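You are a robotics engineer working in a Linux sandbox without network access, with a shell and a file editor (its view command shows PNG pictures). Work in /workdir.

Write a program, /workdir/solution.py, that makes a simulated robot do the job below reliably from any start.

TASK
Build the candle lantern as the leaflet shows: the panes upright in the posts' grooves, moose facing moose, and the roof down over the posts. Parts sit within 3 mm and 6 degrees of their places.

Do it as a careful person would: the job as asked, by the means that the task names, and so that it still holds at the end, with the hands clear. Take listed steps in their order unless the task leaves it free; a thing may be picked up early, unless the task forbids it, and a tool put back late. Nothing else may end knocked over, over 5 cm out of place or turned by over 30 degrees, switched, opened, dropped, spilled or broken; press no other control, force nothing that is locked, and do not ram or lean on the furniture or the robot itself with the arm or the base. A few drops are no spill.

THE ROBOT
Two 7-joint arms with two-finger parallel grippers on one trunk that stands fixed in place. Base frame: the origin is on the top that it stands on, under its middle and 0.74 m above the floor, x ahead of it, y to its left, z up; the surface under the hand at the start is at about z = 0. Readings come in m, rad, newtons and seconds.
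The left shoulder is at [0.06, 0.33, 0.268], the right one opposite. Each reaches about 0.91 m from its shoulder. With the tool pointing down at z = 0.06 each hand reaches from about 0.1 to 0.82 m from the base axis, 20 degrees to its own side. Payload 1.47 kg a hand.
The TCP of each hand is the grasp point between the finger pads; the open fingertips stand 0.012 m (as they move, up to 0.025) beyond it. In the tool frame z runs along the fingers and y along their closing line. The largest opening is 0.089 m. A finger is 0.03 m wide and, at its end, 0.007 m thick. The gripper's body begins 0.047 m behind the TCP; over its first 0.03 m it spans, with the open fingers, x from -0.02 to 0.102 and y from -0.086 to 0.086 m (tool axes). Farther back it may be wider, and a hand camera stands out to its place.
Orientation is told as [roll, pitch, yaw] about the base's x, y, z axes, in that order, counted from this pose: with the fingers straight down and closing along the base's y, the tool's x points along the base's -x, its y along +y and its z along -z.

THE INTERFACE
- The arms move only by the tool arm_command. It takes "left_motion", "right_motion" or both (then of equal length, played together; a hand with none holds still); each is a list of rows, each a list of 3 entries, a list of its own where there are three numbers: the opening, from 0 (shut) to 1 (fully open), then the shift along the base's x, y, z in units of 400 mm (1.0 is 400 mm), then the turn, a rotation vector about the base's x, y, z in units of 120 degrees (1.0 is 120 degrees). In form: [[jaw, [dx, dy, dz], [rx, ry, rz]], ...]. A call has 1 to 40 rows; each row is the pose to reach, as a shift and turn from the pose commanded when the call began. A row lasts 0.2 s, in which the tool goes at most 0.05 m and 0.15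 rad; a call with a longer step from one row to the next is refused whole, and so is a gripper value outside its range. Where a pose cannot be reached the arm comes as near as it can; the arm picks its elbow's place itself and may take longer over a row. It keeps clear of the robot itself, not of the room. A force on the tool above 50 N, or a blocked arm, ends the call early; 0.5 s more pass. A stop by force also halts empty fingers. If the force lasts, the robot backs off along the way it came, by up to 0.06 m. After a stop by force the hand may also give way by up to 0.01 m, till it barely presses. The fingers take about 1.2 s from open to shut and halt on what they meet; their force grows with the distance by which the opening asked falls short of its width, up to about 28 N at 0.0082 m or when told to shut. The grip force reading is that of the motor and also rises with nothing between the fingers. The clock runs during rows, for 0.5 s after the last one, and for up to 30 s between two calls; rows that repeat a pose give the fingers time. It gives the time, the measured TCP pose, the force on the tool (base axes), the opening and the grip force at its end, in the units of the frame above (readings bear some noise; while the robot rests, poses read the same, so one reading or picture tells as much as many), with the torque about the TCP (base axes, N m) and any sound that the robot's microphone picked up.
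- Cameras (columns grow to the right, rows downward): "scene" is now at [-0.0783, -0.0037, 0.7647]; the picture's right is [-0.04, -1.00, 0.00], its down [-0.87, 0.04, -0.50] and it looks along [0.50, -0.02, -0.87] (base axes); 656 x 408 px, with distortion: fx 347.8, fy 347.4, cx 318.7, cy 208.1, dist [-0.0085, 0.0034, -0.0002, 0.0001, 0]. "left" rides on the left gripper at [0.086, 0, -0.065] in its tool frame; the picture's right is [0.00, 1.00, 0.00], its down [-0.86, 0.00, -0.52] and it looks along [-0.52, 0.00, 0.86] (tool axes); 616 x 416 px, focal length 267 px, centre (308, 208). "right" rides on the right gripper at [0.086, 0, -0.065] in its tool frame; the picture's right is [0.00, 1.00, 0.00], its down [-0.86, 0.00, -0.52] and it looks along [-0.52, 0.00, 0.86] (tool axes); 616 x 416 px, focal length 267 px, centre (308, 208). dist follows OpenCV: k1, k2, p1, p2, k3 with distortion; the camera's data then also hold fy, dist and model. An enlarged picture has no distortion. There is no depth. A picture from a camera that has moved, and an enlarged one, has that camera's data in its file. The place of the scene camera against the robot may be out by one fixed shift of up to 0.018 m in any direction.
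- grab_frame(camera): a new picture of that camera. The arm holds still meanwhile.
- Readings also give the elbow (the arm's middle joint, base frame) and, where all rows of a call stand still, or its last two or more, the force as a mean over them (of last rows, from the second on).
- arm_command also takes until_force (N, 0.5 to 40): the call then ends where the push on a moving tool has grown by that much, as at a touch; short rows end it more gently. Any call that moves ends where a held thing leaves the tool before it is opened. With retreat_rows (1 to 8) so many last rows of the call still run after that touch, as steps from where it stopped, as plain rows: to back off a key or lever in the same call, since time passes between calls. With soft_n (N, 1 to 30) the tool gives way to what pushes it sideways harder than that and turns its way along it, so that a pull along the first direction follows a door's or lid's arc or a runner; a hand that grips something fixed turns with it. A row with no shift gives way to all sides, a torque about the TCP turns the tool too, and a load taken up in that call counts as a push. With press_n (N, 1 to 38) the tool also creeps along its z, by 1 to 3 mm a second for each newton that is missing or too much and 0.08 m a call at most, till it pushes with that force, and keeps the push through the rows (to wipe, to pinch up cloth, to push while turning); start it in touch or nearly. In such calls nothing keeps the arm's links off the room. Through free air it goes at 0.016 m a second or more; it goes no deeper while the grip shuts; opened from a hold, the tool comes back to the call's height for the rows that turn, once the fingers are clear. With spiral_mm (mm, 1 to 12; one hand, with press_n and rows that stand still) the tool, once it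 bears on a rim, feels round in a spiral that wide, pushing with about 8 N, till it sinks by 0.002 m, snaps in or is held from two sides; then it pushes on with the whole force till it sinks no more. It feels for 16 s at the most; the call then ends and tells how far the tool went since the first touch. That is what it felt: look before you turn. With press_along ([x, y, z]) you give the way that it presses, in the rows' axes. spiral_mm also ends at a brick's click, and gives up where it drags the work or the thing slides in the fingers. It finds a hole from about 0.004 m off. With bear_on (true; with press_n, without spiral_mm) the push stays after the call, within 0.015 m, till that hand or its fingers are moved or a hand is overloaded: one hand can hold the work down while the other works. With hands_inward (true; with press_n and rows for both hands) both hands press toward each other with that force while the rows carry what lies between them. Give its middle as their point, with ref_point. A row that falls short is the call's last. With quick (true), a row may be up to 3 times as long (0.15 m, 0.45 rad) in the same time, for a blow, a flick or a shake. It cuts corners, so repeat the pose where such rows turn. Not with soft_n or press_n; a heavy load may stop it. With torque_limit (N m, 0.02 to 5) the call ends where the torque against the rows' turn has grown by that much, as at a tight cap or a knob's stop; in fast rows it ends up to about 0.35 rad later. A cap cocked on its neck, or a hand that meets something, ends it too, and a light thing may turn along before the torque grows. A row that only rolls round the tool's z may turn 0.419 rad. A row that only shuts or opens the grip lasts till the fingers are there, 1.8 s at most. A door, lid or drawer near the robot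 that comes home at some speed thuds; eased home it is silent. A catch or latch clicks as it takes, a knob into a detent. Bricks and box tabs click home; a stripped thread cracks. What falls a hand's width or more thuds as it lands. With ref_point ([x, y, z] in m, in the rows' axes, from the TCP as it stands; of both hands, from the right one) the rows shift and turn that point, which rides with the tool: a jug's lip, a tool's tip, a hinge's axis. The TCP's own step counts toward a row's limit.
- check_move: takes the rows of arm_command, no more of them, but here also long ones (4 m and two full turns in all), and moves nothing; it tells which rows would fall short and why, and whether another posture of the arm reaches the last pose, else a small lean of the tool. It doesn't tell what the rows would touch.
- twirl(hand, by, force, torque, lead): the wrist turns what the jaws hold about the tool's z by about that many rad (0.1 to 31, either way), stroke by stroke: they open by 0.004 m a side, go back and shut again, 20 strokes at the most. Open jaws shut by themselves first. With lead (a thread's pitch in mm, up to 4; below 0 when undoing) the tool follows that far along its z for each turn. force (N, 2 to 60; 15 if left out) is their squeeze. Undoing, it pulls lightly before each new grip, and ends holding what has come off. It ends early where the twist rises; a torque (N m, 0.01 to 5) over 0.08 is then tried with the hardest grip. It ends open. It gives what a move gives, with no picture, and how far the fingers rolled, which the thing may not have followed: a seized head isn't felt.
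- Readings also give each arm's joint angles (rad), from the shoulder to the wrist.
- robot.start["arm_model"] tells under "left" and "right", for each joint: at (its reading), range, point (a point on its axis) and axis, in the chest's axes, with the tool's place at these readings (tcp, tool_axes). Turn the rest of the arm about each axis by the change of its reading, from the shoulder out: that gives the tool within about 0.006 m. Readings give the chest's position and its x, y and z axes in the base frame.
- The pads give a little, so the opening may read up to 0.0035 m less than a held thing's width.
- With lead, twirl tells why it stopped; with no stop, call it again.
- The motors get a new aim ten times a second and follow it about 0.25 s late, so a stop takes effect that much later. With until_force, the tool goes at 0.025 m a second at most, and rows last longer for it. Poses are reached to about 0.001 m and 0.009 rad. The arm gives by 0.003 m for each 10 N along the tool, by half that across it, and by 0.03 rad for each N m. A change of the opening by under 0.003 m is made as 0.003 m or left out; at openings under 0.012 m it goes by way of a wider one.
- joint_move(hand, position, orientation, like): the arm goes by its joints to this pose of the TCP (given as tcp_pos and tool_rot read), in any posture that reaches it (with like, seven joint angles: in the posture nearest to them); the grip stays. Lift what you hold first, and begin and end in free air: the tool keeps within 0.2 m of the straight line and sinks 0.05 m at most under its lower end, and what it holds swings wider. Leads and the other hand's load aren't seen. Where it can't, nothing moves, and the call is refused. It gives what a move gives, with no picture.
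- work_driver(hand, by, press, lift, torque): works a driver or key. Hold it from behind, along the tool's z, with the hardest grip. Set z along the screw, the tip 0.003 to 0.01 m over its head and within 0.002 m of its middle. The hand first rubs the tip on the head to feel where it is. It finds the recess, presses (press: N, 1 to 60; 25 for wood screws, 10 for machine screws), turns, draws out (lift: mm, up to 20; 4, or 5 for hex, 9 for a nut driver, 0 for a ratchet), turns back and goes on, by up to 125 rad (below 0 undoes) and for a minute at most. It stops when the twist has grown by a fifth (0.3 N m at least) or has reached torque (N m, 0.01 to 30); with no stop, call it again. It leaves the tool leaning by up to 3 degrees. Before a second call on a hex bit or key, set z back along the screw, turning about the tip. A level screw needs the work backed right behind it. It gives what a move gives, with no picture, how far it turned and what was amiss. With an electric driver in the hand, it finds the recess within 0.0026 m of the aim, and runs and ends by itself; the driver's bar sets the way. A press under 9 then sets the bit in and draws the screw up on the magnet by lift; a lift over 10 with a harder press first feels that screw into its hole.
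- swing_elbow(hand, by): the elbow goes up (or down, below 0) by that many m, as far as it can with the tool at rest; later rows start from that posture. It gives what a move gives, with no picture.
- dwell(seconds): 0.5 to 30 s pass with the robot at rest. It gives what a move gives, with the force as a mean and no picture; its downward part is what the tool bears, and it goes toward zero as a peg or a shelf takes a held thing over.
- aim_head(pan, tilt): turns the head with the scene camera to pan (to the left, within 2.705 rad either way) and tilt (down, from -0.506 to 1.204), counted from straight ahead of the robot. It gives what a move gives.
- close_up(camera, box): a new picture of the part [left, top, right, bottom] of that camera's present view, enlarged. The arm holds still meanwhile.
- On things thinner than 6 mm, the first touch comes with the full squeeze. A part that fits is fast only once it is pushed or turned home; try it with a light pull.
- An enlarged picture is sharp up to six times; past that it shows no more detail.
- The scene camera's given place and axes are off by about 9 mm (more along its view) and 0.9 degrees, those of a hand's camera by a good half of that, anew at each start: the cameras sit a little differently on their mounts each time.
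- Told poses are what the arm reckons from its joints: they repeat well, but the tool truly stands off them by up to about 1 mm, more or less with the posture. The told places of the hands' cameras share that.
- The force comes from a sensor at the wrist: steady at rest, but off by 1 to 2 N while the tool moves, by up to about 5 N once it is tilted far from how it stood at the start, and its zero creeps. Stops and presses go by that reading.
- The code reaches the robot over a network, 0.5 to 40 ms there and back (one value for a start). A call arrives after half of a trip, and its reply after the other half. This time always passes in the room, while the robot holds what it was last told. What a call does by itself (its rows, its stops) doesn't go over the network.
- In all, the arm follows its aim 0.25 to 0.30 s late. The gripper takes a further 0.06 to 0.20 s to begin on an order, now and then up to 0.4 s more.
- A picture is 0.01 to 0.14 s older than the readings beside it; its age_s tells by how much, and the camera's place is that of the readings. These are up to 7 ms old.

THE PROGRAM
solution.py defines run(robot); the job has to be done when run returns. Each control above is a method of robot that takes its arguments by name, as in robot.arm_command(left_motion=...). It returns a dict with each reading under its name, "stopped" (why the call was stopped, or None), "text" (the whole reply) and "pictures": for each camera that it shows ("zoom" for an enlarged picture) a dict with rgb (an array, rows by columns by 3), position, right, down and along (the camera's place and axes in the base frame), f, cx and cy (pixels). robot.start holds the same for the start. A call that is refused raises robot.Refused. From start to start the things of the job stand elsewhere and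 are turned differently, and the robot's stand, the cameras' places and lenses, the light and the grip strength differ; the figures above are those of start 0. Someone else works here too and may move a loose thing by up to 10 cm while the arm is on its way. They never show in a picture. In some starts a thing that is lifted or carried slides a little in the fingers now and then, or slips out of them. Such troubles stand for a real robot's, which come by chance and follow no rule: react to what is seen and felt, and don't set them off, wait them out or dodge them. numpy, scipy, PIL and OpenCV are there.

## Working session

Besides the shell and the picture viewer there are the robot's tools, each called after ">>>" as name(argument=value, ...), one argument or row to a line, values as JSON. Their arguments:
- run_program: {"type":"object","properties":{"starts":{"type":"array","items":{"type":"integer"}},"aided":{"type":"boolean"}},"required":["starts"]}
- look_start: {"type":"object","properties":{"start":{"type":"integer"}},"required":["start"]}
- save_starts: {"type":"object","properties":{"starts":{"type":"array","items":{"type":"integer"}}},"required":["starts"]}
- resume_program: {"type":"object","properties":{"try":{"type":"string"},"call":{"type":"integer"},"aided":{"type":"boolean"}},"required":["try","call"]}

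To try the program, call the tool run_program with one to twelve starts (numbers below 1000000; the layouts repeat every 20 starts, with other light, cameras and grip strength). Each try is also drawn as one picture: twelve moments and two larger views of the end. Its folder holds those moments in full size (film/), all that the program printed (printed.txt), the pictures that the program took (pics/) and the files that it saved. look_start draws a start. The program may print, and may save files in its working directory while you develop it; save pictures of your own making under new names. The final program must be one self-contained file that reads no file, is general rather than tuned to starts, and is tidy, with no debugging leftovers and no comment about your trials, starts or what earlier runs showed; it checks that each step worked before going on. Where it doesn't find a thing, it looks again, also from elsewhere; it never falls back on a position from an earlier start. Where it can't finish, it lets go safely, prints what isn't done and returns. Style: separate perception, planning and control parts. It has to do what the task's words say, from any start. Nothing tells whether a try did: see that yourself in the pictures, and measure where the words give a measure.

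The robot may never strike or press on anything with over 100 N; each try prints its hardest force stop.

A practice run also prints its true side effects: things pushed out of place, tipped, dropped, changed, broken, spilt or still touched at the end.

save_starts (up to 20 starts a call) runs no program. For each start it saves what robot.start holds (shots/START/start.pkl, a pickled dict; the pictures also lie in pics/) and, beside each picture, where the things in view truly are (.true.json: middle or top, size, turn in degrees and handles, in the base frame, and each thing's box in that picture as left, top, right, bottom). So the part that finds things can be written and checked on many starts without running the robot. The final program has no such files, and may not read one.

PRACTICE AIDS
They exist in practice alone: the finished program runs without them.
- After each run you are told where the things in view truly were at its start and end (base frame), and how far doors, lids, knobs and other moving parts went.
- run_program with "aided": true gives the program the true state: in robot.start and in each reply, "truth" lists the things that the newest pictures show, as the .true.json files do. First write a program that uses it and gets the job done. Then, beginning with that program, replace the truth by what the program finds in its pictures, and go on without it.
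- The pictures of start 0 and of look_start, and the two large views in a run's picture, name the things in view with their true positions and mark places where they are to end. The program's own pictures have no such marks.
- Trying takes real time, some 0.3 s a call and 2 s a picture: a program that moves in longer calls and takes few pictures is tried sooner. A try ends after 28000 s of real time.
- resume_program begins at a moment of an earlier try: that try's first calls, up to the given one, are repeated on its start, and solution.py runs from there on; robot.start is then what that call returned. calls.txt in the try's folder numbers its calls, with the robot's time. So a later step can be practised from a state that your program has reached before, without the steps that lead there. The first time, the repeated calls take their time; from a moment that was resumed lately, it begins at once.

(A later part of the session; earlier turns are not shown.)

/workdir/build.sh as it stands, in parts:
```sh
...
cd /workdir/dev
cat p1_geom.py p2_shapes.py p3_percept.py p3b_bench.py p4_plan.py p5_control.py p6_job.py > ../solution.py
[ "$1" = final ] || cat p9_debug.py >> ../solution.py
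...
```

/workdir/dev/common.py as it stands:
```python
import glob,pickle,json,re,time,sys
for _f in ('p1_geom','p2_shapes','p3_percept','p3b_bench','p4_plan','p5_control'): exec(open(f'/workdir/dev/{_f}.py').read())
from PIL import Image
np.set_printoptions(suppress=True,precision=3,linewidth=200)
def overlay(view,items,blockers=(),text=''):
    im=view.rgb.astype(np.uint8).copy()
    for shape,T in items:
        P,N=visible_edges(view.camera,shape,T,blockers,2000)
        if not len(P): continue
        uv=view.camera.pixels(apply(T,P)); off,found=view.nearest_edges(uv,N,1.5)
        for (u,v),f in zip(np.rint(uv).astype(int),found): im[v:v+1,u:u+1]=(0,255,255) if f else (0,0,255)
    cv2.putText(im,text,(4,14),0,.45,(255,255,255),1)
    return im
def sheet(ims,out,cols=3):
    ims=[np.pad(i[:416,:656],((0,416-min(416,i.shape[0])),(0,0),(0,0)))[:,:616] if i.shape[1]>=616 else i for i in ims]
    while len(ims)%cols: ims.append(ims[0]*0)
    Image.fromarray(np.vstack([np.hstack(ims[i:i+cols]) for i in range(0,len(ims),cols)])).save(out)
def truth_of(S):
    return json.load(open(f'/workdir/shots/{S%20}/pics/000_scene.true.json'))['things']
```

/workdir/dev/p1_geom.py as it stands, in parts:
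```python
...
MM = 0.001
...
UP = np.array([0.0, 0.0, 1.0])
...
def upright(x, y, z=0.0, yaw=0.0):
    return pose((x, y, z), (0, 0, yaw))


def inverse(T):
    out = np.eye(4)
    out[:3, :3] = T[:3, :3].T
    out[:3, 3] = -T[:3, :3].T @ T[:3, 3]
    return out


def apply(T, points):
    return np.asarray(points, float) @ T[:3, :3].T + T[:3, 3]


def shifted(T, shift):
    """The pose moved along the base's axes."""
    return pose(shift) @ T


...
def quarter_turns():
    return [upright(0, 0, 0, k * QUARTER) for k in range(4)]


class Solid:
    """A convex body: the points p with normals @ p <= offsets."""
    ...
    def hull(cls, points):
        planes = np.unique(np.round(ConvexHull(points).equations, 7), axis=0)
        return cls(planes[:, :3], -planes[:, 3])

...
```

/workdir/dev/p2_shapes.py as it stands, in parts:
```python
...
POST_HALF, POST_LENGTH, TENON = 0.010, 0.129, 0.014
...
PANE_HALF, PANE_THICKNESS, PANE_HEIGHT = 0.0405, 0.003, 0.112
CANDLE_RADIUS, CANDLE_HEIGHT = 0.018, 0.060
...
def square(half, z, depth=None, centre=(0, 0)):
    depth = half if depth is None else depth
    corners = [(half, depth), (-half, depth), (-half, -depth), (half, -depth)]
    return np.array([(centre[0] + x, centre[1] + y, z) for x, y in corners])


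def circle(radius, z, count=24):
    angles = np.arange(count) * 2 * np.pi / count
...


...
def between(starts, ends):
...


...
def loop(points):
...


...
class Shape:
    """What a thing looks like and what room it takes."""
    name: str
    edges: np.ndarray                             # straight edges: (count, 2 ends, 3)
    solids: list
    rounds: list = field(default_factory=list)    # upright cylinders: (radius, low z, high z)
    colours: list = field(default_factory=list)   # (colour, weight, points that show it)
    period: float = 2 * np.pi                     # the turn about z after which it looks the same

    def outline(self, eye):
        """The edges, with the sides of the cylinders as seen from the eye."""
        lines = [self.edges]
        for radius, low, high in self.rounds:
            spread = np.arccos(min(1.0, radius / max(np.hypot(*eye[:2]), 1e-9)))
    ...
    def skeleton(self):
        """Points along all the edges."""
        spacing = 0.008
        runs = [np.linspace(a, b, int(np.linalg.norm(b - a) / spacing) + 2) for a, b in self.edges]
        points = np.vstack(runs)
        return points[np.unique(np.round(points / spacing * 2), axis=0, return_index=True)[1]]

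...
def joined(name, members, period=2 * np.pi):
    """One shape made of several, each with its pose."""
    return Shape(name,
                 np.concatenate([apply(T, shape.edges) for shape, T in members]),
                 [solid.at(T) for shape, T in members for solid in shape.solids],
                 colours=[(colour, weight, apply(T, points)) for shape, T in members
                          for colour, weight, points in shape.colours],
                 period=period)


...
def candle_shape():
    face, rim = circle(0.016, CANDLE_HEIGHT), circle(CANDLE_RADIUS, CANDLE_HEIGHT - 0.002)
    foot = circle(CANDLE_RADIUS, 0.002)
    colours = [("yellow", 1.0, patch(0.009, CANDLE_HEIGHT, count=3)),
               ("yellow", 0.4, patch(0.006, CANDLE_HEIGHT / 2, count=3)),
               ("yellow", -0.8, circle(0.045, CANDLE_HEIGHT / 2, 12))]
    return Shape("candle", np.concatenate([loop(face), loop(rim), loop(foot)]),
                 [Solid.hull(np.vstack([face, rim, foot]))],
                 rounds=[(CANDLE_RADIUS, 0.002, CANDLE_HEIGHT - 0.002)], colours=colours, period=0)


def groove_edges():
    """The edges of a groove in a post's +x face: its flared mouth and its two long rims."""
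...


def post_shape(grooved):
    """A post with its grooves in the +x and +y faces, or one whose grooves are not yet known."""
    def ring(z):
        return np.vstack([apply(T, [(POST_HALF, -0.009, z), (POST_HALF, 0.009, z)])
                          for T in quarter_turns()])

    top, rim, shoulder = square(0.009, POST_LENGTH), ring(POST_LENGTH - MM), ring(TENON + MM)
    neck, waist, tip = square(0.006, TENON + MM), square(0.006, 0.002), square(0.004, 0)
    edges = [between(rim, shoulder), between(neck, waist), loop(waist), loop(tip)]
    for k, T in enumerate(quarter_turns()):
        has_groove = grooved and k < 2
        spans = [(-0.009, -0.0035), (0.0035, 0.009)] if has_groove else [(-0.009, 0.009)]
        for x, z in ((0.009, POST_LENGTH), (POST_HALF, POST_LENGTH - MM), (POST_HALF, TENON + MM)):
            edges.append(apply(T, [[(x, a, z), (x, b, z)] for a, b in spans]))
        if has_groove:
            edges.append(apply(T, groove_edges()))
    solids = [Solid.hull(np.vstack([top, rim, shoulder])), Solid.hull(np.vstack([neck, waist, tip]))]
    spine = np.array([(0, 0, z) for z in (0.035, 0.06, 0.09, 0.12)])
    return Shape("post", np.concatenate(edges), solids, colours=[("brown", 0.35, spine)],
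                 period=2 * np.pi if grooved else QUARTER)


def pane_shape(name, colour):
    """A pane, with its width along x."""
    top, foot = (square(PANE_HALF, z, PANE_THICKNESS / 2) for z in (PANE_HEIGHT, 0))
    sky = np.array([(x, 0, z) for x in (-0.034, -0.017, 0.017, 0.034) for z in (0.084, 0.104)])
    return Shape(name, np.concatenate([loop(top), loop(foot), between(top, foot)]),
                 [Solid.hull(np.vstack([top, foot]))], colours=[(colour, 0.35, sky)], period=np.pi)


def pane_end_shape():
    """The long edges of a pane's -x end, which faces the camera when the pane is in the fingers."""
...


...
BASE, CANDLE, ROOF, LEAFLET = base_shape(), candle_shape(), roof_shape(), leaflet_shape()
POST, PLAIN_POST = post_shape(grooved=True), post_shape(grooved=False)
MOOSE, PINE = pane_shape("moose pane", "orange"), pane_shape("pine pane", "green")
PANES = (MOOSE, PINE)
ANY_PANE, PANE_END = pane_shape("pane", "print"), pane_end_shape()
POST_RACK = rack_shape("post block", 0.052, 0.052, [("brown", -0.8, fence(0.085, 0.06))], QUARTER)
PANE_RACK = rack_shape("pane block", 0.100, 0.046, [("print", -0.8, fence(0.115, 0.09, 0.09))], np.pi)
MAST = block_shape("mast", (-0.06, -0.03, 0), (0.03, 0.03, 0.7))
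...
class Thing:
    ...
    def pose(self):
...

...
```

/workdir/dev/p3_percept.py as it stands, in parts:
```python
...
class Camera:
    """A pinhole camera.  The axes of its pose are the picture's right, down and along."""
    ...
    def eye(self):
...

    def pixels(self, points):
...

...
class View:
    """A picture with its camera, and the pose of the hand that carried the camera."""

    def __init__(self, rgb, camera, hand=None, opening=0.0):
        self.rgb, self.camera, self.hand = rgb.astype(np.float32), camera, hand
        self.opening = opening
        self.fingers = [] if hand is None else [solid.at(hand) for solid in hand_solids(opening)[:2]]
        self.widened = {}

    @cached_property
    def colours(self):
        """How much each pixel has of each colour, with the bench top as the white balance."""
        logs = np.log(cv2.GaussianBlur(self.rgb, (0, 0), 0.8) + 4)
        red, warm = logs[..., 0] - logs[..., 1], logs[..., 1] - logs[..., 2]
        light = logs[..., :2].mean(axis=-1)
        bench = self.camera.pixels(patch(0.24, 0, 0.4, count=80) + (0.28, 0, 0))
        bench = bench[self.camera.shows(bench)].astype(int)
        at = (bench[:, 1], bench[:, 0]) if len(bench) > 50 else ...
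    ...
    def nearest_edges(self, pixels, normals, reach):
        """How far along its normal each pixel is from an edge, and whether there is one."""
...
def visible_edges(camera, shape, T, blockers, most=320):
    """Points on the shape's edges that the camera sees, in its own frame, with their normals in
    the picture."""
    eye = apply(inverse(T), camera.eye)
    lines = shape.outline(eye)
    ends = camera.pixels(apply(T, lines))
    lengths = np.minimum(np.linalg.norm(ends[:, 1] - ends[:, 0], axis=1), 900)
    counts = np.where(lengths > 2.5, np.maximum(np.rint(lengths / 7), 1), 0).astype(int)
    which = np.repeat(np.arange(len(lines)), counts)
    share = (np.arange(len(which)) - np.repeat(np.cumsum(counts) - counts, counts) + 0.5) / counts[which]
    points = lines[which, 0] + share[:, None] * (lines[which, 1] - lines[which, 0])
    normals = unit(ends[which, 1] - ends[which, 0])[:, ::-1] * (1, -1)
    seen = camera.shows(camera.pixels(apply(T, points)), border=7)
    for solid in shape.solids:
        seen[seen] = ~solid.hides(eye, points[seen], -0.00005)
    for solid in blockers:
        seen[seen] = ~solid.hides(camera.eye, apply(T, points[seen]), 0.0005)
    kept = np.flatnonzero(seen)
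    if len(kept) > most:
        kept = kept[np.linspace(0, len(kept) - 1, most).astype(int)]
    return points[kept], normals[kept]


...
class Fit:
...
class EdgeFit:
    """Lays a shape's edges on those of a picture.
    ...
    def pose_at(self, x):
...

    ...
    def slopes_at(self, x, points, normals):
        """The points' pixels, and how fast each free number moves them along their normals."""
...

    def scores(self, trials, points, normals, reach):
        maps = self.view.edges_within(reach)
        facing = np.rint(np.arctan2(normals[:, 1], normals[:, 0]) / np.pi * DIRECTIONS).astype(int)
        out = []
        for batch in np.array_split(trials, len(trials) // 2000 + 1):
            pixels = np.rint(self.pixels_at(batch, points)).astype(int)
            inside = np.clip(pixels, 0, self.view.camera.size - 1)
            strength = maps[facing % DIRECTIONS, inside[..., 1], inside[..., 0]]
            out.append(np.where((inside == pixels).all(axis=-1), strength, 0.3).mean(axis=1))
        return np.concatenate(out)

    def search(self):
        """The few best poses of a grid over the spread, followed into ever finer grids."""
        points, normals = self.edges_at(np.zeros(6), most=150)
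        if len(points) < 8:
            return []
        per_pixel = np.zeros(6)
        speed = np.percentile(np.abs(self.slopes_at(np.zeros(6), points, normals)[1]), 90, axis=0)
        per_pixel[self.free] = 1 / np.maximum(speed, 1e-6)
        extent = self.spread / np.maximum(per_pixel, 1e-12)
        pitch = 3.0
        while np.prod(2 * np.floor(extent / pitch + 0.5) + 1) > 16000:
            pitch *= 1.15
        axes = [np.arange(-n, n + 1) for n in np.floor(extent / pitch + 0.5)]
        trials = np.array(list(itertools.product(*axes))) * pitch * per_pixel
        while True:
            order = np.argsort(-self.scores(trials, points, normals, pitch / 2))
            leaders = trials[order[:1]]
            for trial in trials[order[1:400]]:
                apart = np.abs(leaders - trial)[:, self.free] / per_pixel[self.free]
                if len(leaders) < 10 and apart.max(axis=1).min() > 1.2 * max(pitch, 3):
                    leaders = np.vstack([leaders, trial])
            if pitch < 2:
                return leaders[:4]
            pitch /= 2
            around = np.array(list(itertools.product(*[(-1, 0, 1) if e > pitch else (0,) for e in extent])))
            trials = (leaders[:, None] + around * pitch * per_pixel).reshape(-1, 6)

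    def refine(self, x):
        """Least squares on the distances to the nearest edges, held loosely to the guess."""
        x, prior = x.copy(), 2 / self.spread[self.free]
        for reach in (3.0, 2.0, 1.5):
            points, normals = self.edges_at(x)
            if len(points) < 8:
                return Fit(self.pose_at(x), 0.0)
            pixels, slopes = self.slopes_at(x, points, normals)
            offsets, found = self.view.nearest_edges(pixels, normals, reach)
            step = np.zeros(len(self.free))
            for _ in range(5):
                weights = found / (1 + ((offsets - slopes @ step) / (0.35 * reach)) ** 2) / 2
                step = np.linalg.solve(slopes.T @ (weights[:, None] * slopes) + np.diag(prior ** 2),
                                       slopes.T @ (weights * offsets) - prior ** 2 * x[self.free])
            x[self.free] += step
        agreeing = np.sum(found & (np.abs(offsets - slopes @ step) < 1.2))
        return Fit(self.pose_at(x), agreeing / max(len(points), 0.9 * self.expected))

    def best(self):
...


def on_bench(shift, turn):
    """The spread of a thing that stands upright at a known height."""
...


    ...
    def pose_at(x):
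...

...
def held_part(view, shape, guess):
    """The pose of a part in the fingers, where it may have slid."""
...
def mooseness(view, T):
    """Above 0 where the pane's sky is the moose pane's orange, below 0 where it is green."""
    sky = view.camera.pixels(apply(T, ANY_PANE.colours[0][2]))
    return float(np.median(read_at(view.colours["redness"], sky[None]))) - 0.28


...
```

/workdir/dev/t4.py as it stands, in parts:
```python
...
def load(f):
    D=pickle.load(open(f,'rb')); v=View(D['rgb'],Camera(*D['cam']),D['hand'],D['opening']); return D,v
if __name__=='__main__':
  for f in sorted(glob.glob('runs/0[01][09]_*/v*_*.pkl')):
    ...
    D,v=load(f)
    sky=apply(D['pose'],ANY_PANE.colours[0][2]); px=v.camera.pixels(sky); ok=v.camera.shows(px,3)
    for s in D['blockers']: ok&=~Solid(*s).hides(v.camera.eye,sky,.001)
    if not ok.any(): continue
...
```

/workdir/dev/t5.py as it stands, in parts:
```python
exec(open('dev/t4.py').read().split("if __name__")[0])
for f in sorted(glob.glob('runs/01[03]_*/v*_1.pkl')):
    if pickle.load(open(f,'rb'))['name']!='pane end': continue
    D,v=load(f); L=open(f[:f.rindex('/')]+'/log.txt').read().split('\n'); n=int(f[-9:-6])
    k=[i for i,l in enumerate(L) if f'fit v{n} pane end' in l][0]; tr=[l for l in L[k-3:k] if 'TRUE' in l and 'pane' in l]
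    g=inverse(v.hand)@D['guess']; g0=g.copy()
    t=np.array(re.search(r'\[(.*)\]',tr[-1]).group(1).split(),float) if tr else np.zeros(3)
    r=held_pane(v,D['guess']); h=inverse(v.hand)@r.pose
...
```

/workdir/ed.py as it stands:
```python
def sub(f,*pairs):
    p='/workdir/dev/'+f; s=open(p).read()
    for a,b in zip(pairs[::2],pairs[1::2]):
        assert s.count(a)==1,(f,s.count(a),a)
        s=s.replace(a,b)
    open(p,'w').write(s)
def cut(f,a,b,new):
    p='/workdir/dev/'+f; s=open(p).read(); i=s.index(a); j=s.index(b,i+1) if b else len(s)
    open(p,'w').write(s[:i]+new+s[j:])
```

View /workdir/m1.png

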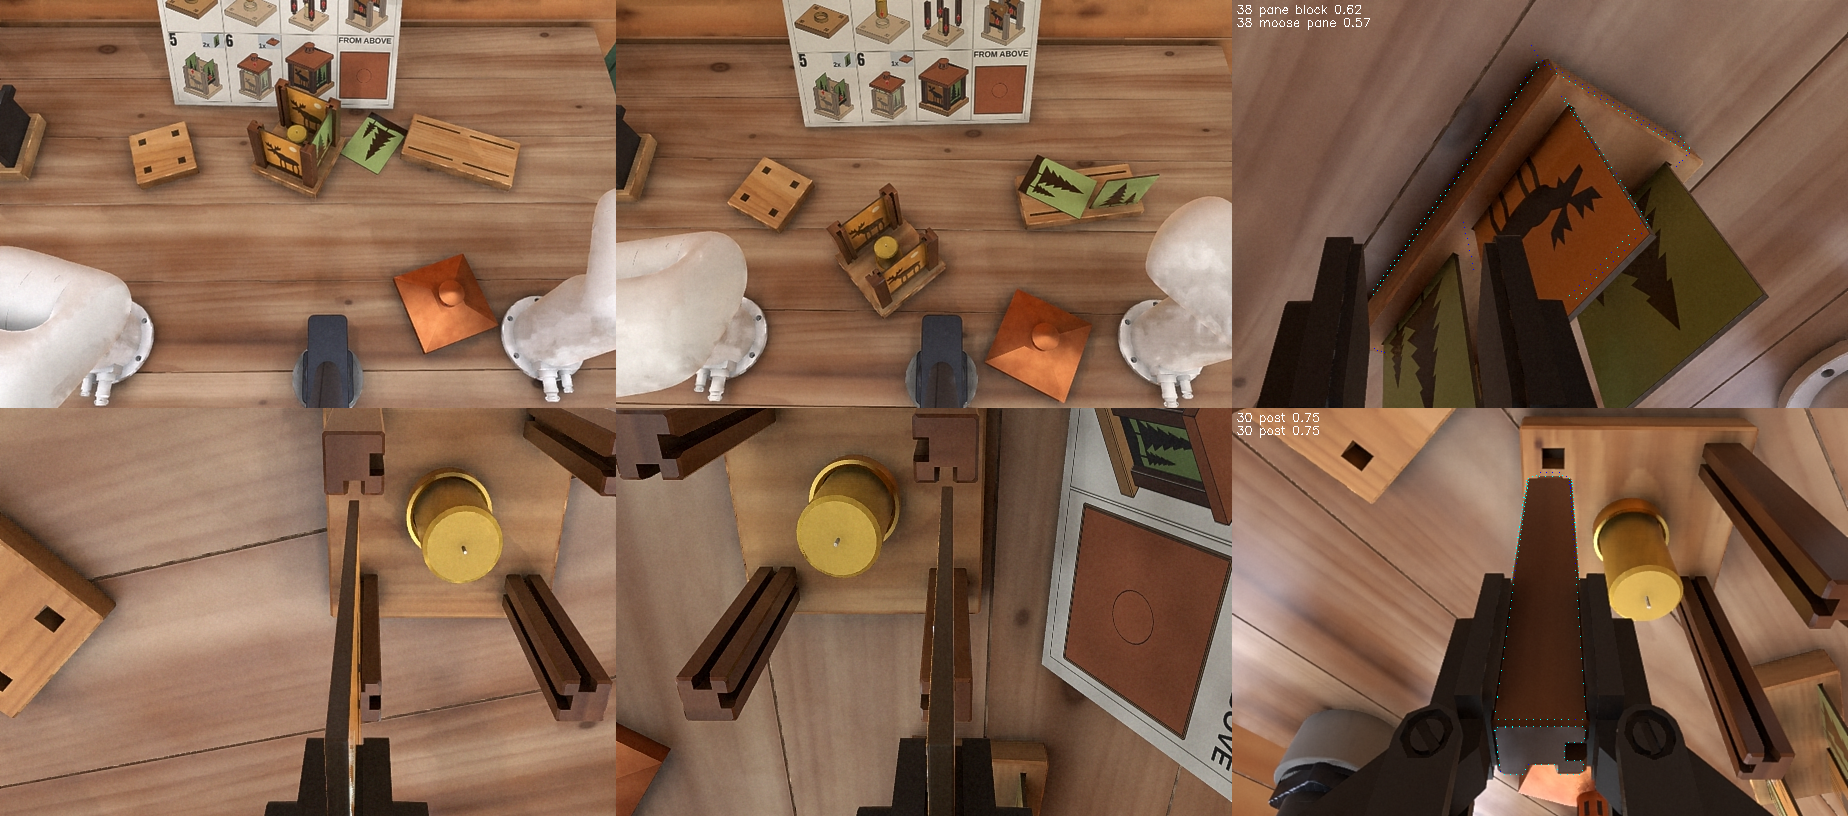

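```bash
cd /workdir; cat > dev/mkset.py <<'EOF'
# collects fit cases with truth
exec(open('dev/t4.py').read().split("if __name__")[0])
cases=[]
for run in sorted(glob.glob('runs/01[34]_*')):
    S=int(run.split('start')[1]); tr=truth_of(S); L=open(run+'/log.txt').read().split('\n'); phase=None; seen={}
    for i,l in enumerate(L):
        m=re.match(r'\s*\d+ c\d+ ([A-Z_]+)\b',l)
        if m and m.group(1) in('INSPECT','PICK','MEASURE_LOAD','LET_GO','TAKE_STOCK','INSERT','FIT_ONE'): phase='seated' if m.group(1)=='INSPECT' and phase=='LET_GO' else m.group(1)
        if 'SETBACK' in l: break
        m=re.search(r'fit v(\d+) ([a-z ]+) s[01]',l)
        if not m: continue
        n,name=int(m.group(1)),m.group(2); seen[n]=seen.get(n,0)+1; f=f'{run}/v{n:03d}_{seen[n]}.pkl'
        if phase=='MEASURE_LOAD' and seen[n]==1 and name in('post','candle','roof'):
            t=[x for x in L[i-3:i] if 'TRUE' in x and name in x]
            if t: cases.append(('held '+name,f,np.array(re.search(r'\[(.*)\]',t[-1]).group(1).split(),float)/1e3))
        elif phase in('INSPECT','PICK') and seen[n]<4:
            D=pickle.load(open(f,'rb')); c=[t for t in tr if name.split()[-1] in t['name'] and ('block' in name)==('block' in t['name'])]
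            t=min(c,key=lambda t:np.linalg.norm(t['centre'][:2]-D['pose'][:2,3]))
            if np.linalg.norm(t['centre'][:2]-D['pose'][:2,3])<.02: cases.append((phase.lower()+' '+name.replace('moose ','').replace('pine ',''),f,t))
pickle.dump(cases,open('dev/cases.pkl','wb'))
import collections; print(collections.Counter(c[0] for c in cases))
EOF
python3 dev/mkset.py
cat > dev/t6.py <<'EOF'
exec(open('dev/t4.py').read().split("if __name__")[0])
cases=pickle.load(open('dev/cases.pkl','rb')); rng=np.random.default_rng(0)
SH={'post':POST,'candle':CANDLE,'roof':ROOF,'pane':MOOSE,'pane block':PANE_RACK,'post block':POST_RACK}; H={'post':.0645,'candle':.03,'roof':.035,'pane':.056}
def one(kind,f,t):
    D,v=load(f); bl=[Solid(*s) for s in D['blockers']]; ph,name=kind.split(' ',1); sh=SH[name]
    if ph=='held':
        g=v.hand@pose((rng.uniform(-1,1)*.0015,0,0))@inverse(v.hand)@D['guess']; r=held_part(v,sh,g)
        e=(apply(inverse(v.hand)@r.pose,(0,0,H[name]))-t); return e*1e3,r,v,sh,v.fingers
    g=shifted(D['guess'],(*rng.uniform(-1,1,2)*.0015,0)); fr=g; sp=D['spread']
    if ph=='inspect' and name=='post': sh=PLAIN_POST; sp=on_bench(.006,.05)
    if ph=='inspect' and name=='pane':
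        g=upright(*(t['centre'][:2]+rng.uniform(-1,1,2)*.003),.006,np.radians(t['yaw'])); fr=g@pose((0,0,.009)); sp=(.006,.005,0,.045,0,.02); sh=globals().get('RACKED_PANE',MOOSE)
    r=EdgeFit(v,sh,g,sp,bl,fr).best(); c=apply(r.pose,(0,0,H.get(name,0)))
    return v.hand[:3,:3].T@((c-t['centre'])*(1,1,0))*1e3 if name!='pane' else r.pose[:3,:3].T@((c-t['centre'])*(1,1,0))*1e3,r,v,sh,bl
if __name__=='__main__':
  for kind in sorted({c[0] for c in cases}):
    if len(sys.argv)>1 and not re.search(sys.argv[1],kind): continue
    R=[(one(*c)[:2],c[1]) for c in [c for c in cases if c[0]==kind][:60]]; E=np.array([r[0][0] for r in R]); s=np.array([r[0][1].support for r in R])
    k=np.argsort(-np.abs(E).max(1))[:3]
    print('%-19s n%2d'%(kind,len(R)),'mean',E.mean(0).round(1),'sd',E.std(0).round(2),'s %.2f %.2f'%(s.min(),np.median(s)),*[f"{R[i][1][6:-4].replace('_start','s')}{E[i].round(1)}" for i in k],flush=True)
EOF
time python3 dev/t6.py | sed -E 's/\[ +/[/g; s/ +/ /g'
```

```text
Counter({'held post': 59, 'inspect post block': 55, 'inspect post': 55, 'pick post': 55, 'inspect pane block': 41, 'inspect pane': 41, 'pick pane': 40, 'held candle': 20, 'inspect candle': 16, 'pick candle': 16, 'inspect roof': 7, 'pick roof': 7, 'held roof': 7})
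held candle n20 mean [-0.1 -0.4 0.1] sd [0.39 0.63 0.54] s 0.88 0.96 14s25/v015_1[-0.2 -1.8 -0. ] 14s24/v015_1[-0.7 -1.4 0.3] 13s9/v015_1[-0.1 -1.1 0.7]
held post n59 mean [-0.8 -0.2 0.3] sd [0.68 0.52 0.51] s 0.69 0.76 13s4/v025_1[-2.6 -0.3 1.3] 14s25/v030_1[-2.6 -0.8 1.8] 14s24/v025_1[-2.4 -0.4 0.7]
held roof n 7 mean [-0.4 0.1 0.3] sd [0.89 0.58 0.74] s 0.57 0.83 14s21/v060_1[-1.9 0.4 -0.6] 13s8/v060_1[-1.5 -0.4 0.1] 13s4/v060_1[0.7 0.7 1.3]
inspect candle n16 mean [0. -0.2 -0. ] sd [0.45 0.45 0. ] s 0.87 0.95 14s25/v013_1[-0. -1. 0.] 13s9/v013_1[0.9 0.3 0. ] 14s22/v013_1[0.2 -0.8 0. ]
inspect pane n41 mean [-0. -0.6 0. ] sd [1.24 1.39 0.04] s 0.76 0.92 14s28/v053_2[-0.3 -4.8 0.2] 13s2/v052_2[-0.7 -3.4 0. ] 13s8/v038_2[-2.2 2.6 0. ]
inspect pane block n41 mean [-0.7 0.3 -0. ] sd [1.59 2.71 0.01] s 0.52 0.90 14s25/v038_1[-4.6 -9.6 -0. ] 13s3/v043_1[-5.3 9.5 -0. ] 14s23/v043_1[-4.8 8.8 -0. ]
inspect post n55 mean [-0.3 -0.1 0. ] sd [0.99 0.48 0. ] s 0.61 0.71 13s2/v037_2[-4.1 -0. -0. ] 14s27/v033_2[-3.5 -0.3 0. ] 14s28/v033_2[-2.9 0.3 -0. ]
inspect post block n55 mean [-0.1 -0. -0. ] sd [0.56 0.52 0. ] s 0.67 0.87 14s24/v018_1[-1.3 0.1 -0. ] 13s3/v033_1[-1.2 0.7 -0. ] 14s28/v028_1[0.7 1.1 0. ]
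inspect roof n 7 mean [-0.2 0.4 0. ] sd [0.77 0.45 0. ] s 0.66 0.84 14s21/v058_1[-1.4 0.9 0. ] 13s8/v058_1[-0.9 -0.4 0. ] 13s4/v058_1[0.9 0.8 -0. ]
pick candle n16 mean [-0.1 -0.3 -0. ] sd [0.55 0.81 0.09] s 0.25 0.95 13s7/v014_1[-1. -2.6 0. ] 14s23/v014_1[-0.6 1.2 -0.2] 14s25/v014_1[0.7 -1. -0.3]
pick pane n40 mean [-0.3 0.5 0. ] sd [1.87 1.28 0.05] s 0.52 0.74 13s9/v049_1[-3.9 1.7 0.1] 14s28/v054_1[0.7 3.8 0.2] 14s27/v049_1[-3.5 1.1 0. ]
pick post n55 mean [0. -0.1 -0. ] sd [0.85 0.5 0. ] s 0.64 0.78 14s27/v019_1[1.9 -0.1 -0. ] 14s27/v034_1[1.8 0.4 0. ] 14s24/v019_1[-1.7 -0.6 0. ]
pick roof n 7 mean [-0.3 0.4 -0. ] sd [0.79 0.81 0.22] s 0.72 0.74 14s28/v059_1[-0.6 1.5 0. ] 13s4/v059_1[1.4 1.4 -0.5] 14s21/v059_1[-1.3 1. 0. ]
real	0m58.621s
user	0m53.657s
sys	0m3.334s
```

```bash
cd /workdir; cat > dev/t7.py <<'EOF'
exec(open('dev/t6.py').read().split("if __name__")[0])
def draw(v,sh,T,bl,pt,w=60,k=5):
    c=v.camera.pixels(apply(T,pt)).astype(int); c=np.clip(c,w,np.array([616,416])-w)
    im=(255*(v.rgb/255.)**.6).astype(np.uint8)[c[1]-w:c[1]+w,c[0]-w:c[0]+w]; im=cv2.resize(im,None,fx=k,fy=k,interpolation=cv2.INTER_CUBIC)
    P,N=visible_edges(v.camera,sh,T,bl,3000); uv=v.camera.pixels(apply(T,P)); fo=v.nearest_edges(uv,N,1.5)[1]
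    for p,o in zip((uv-c+w+.5)*k-.5,fo): cv2.circle(im,tuple(np.rint(p).astype(int)),2,(0,255,255) if o else (0,0,255),-1)
    return im
if __name__=='__main__':
  cols=[]
  for key in sys.argv[1:]:
    c=[c for c in cases if key in c[1]][0]; e,r,v,sh,bl=one(*c); print(key,c[0],e.round(1),r.support,v.camera.f)
    cols.append(np.vstack([draw(v,sh,r.pose,bl,p,50,4) for p in ((0,0,.129),(0,0,.012))]))
  Image.fromarray(np.hstack(cols)).save('m1.png')
EOF
python3 dev/t7.py 013_start4/v025_1 014_start29/v030_1 013_start2/v037_2 014_start27/v033_2
```

```text
Traceback (most recent call last):
  File "/workdir/dev/t7.py", line 1, in <module>
    exec(open('dev/t6.py').read().split("if __name__")[0])
    ~~~~^^^^^^^^^^^^^^^^^^^^^^^^^^^^^^^^^^^^^^^^^^^^^^^^^^
  File "<string>", line 1
    exec(open('dev/t4.py').read().split("
                                        ^
SyntaxError: unterminated string literal (detected at line 1)
```

View /workdir/m1.png

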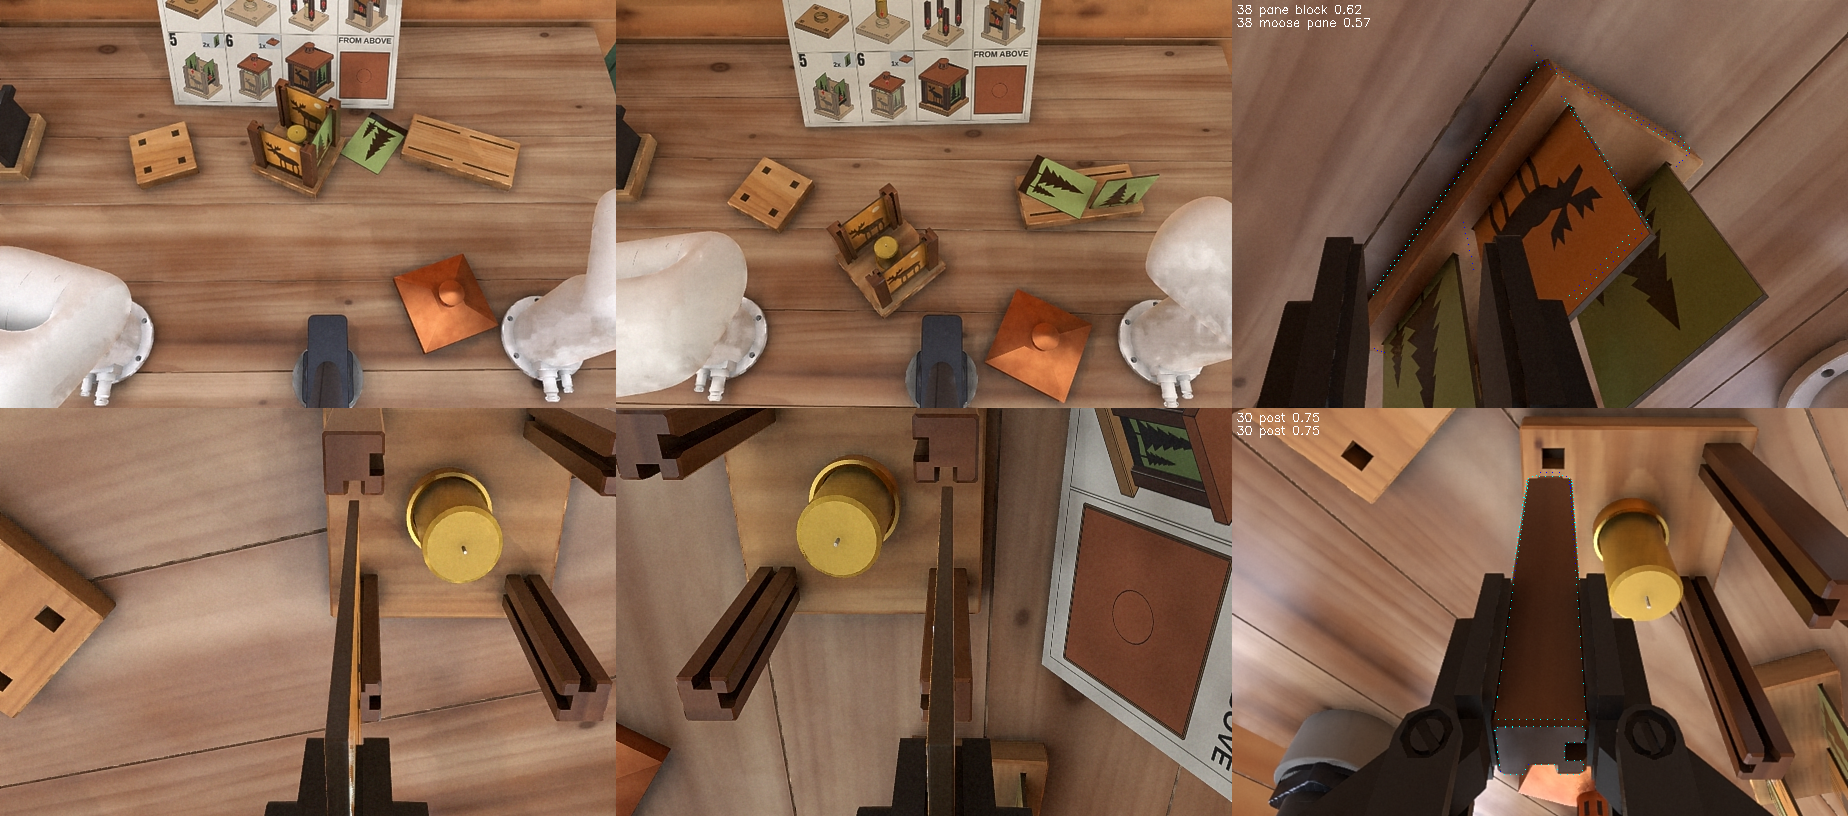

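```bash
cd /workdir; cat >> dev/common.py <<'EOF'
def load(f):
    D=pickle.load(open(f,'rb')); v=View(D['rgb'],Camera(*D['cam']),D['hand'],D['opening']); return D,v
EOF
sed -i '1s/.*/exec(open("dev\/common.py").read())/' dev/t6.py dev/mkset.py dev/t5.py
python3 - <<'EOF'
from ed import *
sub('p3_percept.py','''    def scores(self, trials, points, normals, reach):
''','''    def shares(self, slopes):
        """Each point's say in the fit.  A few short edges may be all that fix the pose one way."""
        moves = slopes * self.spread[self.free]
        leverage = (moves @ np.linalg.inv(moves.T @ moves + len(moves) * np.eye(len(self.free))) * moves).sum(axis=1)
        return 0.4 / len(moves) + 0.6 * leverage / leverage.sum()

    def scores(self, trials, points, normals, reach, shares=None):
''','''out.append(np.where((inside == pixels).all(axis=-1), strength, 0.3).mean(axis=1))''',
'''out.append(np.average(np.where((inside == pixels).all(axis=-1), strength, 0.3), 1, shares))''',
'''        speed = np.percentile(np.abs(self.slopes_at(np.zeros(6), points, normals)[1]), 90, axis=0)
        per_pixel[self.free] = 1 / np.maximum(speed, 1e-6)
''','''        slopes = self.slopes_at(np.zeros(6), points, normals)[1]
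        per_pixel[self.free] = 1 / np.maximum(np.percentile(np.abs(slopes), 97, axis=0), 1e-6)
''','self.scores(trials, points, normals, pitch / 2))','self.scores(trials, points, normals, pitch / 2, self.shares(slopes)))',
'''        agreeing = np.sum(found & (np.abs(offsets - slopes @ step) < 1.2))
        return Fit(self.pose_at(x), agreeing / max(len(points), 0.9 * self.expected))
''','''        agreeing = self.shares(slopes) @ (found & (np.abs(offsets - slopes @ step) < 1.2))
        return Fit(self.pose_at(x), agreeing * min(1.0, len(points) / (0.9 * self.expected)))
''')
EOF
python3 dev/t6.py 'post$|pane$|roof|block' | sed -E 's/\[ +/[/g; s/ +/ /g'
```

```text
held post n59 mean [-0.8 -0.2 0.3] sd [0.7 0.53 0.48] s 0.70 0.80 13s4/v025_1[-3.2 -0.3 1.6] 14s20/v030_1[-2.6 -0.6 0.9] 14s29/v030_1[-2. -0.9 -0. ]
held roof n 7 mean [-0.6 0.2 0.5] sd [0.94 0.53 0.58] s 0.52 0.82 14s21/v060_1[-2. 0.5 -0.6] 13s8/v060_1[-1.5 -0.4 0.1] 13s3/v060_1[-1.4 -0.2 0.5]
inspect pane n41 mean [0.1 -0.6 0. ] sd [1.2 1.3 0.04] s 0.72 0.93 14s28/v053_2[-0.2 -4.4 0.2] 14s26/v056_2[-0.7 -2.6 0. ] 13s8/v038_2[-2.2 2.6 0. ]
inspect pane block n41 mean [-0.4 -0.1 -0. ] sd [1.22 1.85 0.01] s 0.69 0.89 14s25/v038_1[-4.6 -9.6 -0. ] 13s9/v043_1[-3. -0.2 0. ] 13s2/v058_1[-0.6 2.8 -0. ]
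inspect post n55 mean [-0.1 -0.1 -0. ] sd [0.65 0.48 0. ] s 0.66 0.76 13s9/v018_2[-0.2 -1.8 0. ] 14s27/v028_2[1.4 0.5 0. ] 14s24/v018_2[-1.4 -0.1 -0. ]
inspect post block n55 mean [-0.1 -0. -0. ] sd [0.56 0.52 0. ] s 0.68 0.87 14s24/v018_1[-1.3 0.1 -0. ] 13s3/v033_1[-1.2 0.7 -0. ] 14s28/v028_1[0.7 1.1 0. ]
inspect roof n 7 mean [-0.2 0.4 0. ] sd [0.77 0.44 0. ] s 0.69 0.86 14s21/v058_1[-1.4 0.9 0. ] 13s8/v058_1[-0.9 -0.4 0. ] 13s4/v058_1[0.9 0.8 -0. ]
pick pane n40 mean [-0.2 0.5 0. ] sd [1.57 1.3 0.04] s 0.62 0.75 14s28/v054_1[-0.5 3.8 0.2] 14s28/v039_1[3. -1.5 0. ] 14s23/v054_1[-0.4 2.9 0.1]
pick post n55 mean [0. -0.1 -0. ] sd [0.86 0.5 0. ] s 0.71 0.82 14s27/v019_1[1.9 -0.1 -0. ] 14s27/v034_1[1.8 0.4 0. ] 14s24/v019_1[-1.7 -0.6 0. ]
pick roof n 7 mean [-0.3 0.4 -0. ] sd [0.79 0.82 0.22] s 0.73 0.77 14s28/v059_1[-0.6 1.5 0. ] 13s4/v059_1[1.4 1.4 -0.5] 14s21/v059_1[-1.3 1. 0. ]
```

```bash
cd /workdir; rm -f m1.png; python3 dev/t7.py 013_start4/v025_1 014_start20/v030_1 014_start29/v030_1 014_start27/v019_1
```

```text
013_start4/v025_1 held post [-2.7 -0.3  1.4] 0.7440000129751483 522.3
014_start20/v030_1 held post [-2.5 -0.4  0.9] 0.8301520454045821 453.6
014_start29/v030_1 held post [-2.1 -0.9  0. ] 0.7817237743452907 391.5
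014_start27/v019_1 pick post [ 1.9 -0.1 -0. ] 0.7720548474052743 457.9
```

View /workdir/m1.png

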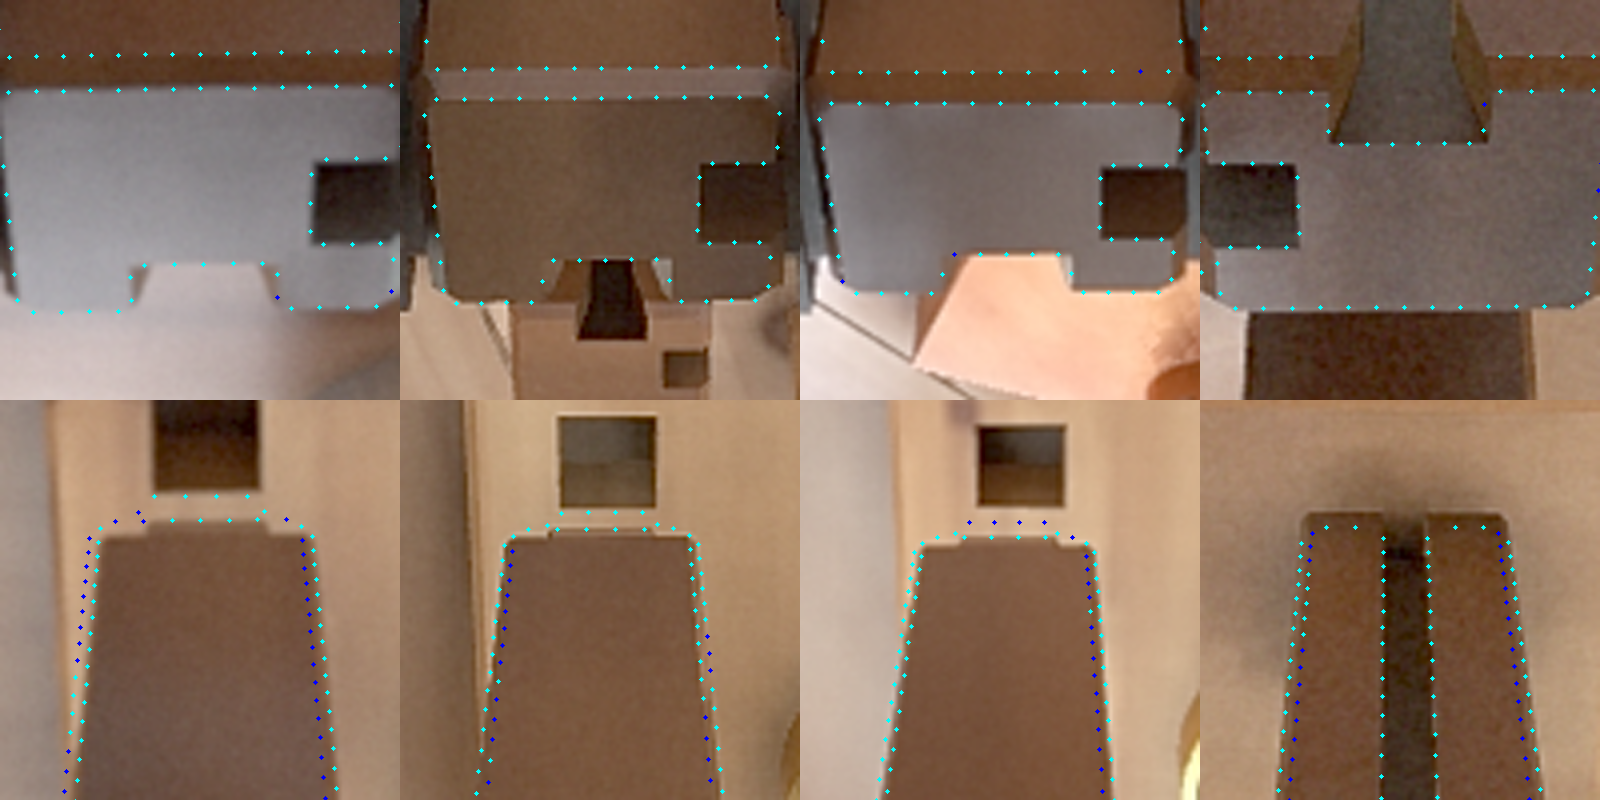

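```bash
cd /workdir; python3 - <<'EOF'
from ed import *
cut('p2_shapes.py','    rounds: list','    @cached_property','''    columns: list = field(default_factory=list)   # rounded shafts: (ring at the foot, height of the top)
    colours: list = field(default_factory=list)   # (colour, weight, points that show it)
    period: float = 2 * np.pi                     # the turn about z after which it looks the same

    def outline(self, eye):
        """The edges, with the two sides of each shaft as seen from the eye."""
        lines = [self.edges]
        for ring, top in self.columns:
            rays = (ring - eye) @ (1, 1j, 0)
            angles = np.angle(rays / rays.mean())
            sides = ring[[angles.argmin(), angles.argmax()]]
            lines.append(between(sides, sides * (1, 1, 0) + top * UP))
        return np.concatenate(lines)

''')
sub('p2_shapes.py','''        runs = [np.linspace(a, b, int(np.linalg.norm(b - a) / spacing) + 2) for a, b in self.edges]
''','''        lines = np.concatenate([self.outline(eye) for eye in square(1.0, 0)[:2]])
        runs = [np.linspace(a, b, int(np.linalg.norm(b - a) / spacing) + 2) for a, b in lines]
''','''                 colours=[(colour, weight, apply(T, points)) for shape, T in members
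''','''                 columns=[(apply(T, ring), top + T[2, 3]) for shape, T in members for ring, top in shape.columns],
                 colours=[(colour, weight, apply(T, points)) for shape, T in members
''','"""One shape made of several, each with its pose."""','"""One shape made of several upright ones, each with its pose."""',
'rounds=[(CANDLE_RADIUS, 0.002, CANDLE_HEIGHT - 0.002)], colours','columns=[(circle(CANDLE_RADIUS, 0.002, 90), CANDLE_HEIGHT - 0.002)], colours')
cut('p2_shapes.py','    top, rim, shoulder = square(0.009','    solids = [Solid.hull(np.vstack([top, rim, shoulder]))','''    top, rim, shoulder = square(0.009, POST_LENGTH), ring(POST_LENGTH - MM), ring(TENON)
    neck, waist, tip = square(0.0059, TENON), square(0.0059, 0.003), square(0.0035, 0)
    edges = [between(neck, waist), loop(waist), loop(tip)]
    for k, T in enumerate(quarter_turns()):
        has_groove = grooved and k < 2
        gap = 0.0035 if has_groove else 0
        for x, z, inner in ((0.009, POST_LENGTH, gap), (POST_HALF, POST_LENGTH - MM, gap), (POST_HALF, TENON, 0.006)):
            edges.append(apply(T, [[(x, sign * inner, z), (x, sign * 0.009, z)] for sign in (1, -1)]))
        if has_groove:
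            edges.append(apply(T, groove_edges()))
''')
sub('p2_shapes.py','''solids, colours=[("brown", 0.35, spine)],
                 period=''','''solids, [(shoulder, POST_LENGTH - MM)],
                 [("brown", 0.35, spine)], period=''',
'''def pane_shape(name, colour):
    """A pane, with its width along x."""
    top, foot = (square(PANE_HALF, z, PANE_THICKNESS / 2) for z in (PANE_HEIGHT, 0))
''','''def pane_shape(name, colour, sunk=0.0):
    """A pane with its width along x, or what shows of one that is sunk into a slot."""
    top, foot = (square(PANE_HALF, z, PANE_THICKNESS / 2) for z in (PANE_HEIGHT, sunk))
''','''ANY_PANE, PANE_END = pane_shape("pane", "print"), pane_end_shape()''','''SLOTTED_PANE, PANE_END = pane_shape("pane", "print", sunk=0.0187), pane_end_shape()''')
import re
for f in ('p3_percept.py','p3b_bench.py'):
    s=open('dev/'+f).read().replace('ANY_PANE','SLOTTED_PANE'); open('dev/'+f,'w').write(s)
sub('p3_percept.py','np.maximum(np.rint(lengths / 7), 1), 0)','np.ceil(lengths / 7), 0)')
EOF
sed -i "s/globals().get('RACKED_PANE',MOOSE)/SLOTTED_PANE/" dev/t6.py; python3 dev/t6.py 'post$|inspect pane$|candle' | sed -E 's/\[ +/[/g; s/ +/ /g'
```

```text
held candle n20 mean [-0.2 -0.4 0.1] sd [0.39 0.63 0.54] s 0.88 0.97 14s25/v015_1[-0.3 -1.7 0. ] 14s24/v015_1[-0.7 -1.4 0.3] 13s9/v015_1[-0.1 -1.1 0.7]
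held post n59 mean [-0.2 -0.2 0. ] sd [0.43 0.53 0.43] s 0.82 0.96 14s24/v020_1[-0.5 -1.5 0. ] 14s24/v035_1[0.3 -1.4 -0.1] 14s20/v030_1[-1.3 -0.4 0.4]
inspect candle n16 mean [0. -0.2 -0. ] sd [0.46 0.45 0. ] s 0.86 0.95 14s25/v013_1[-0.1 -1. 0. ] 13s9/v013_1[0.9 0.3 0. ] 14s22/v013_1[0.2 -0.9 0. ]
inspect pane n41 mean [0.1 -0.6 -0. ] sd [1.09 1.2 0.06] s 0.70 0.87 14s28/v053_2[-0.1 -3.8 0.2] 13s2/v052_2[-0.8 -3. 0.1] 14s28/v048_2[-0.1 -2.3 -0.2]
inspect post n55 mean [-0.1 -0.1 -0. ] sd [0.65 0.47 0. ] s 0.84 0.93 13s9/v018_2[-0.2 -1.7 0. ] 14s27/v028_2[1.5 0.4 0. ] 14s24/v018_2[-1.4 -0.1 -0. ]
pick candle n16 mean [-0.3 -0.2 -0. ] sd [1. 0.58 0.08] s 0.22 0.96 13s7/v014_1[-3.7 -1. 0. ] 14s23/v014_1[-0.6 1.2 -0.2] 14s25/v014_1[0.5 -1. -0.2]
pick post n55 mean [0.1 -0.1 -0. ] sd [0.86 0.5 0. ] s 0.83 0.95 14s27/v019_1[1.9 0.1 -0. ] 14s27/v034_1[1.9 0.4 0. ] 14s24/v019_1[-1.7 -0.6 0. ]
```

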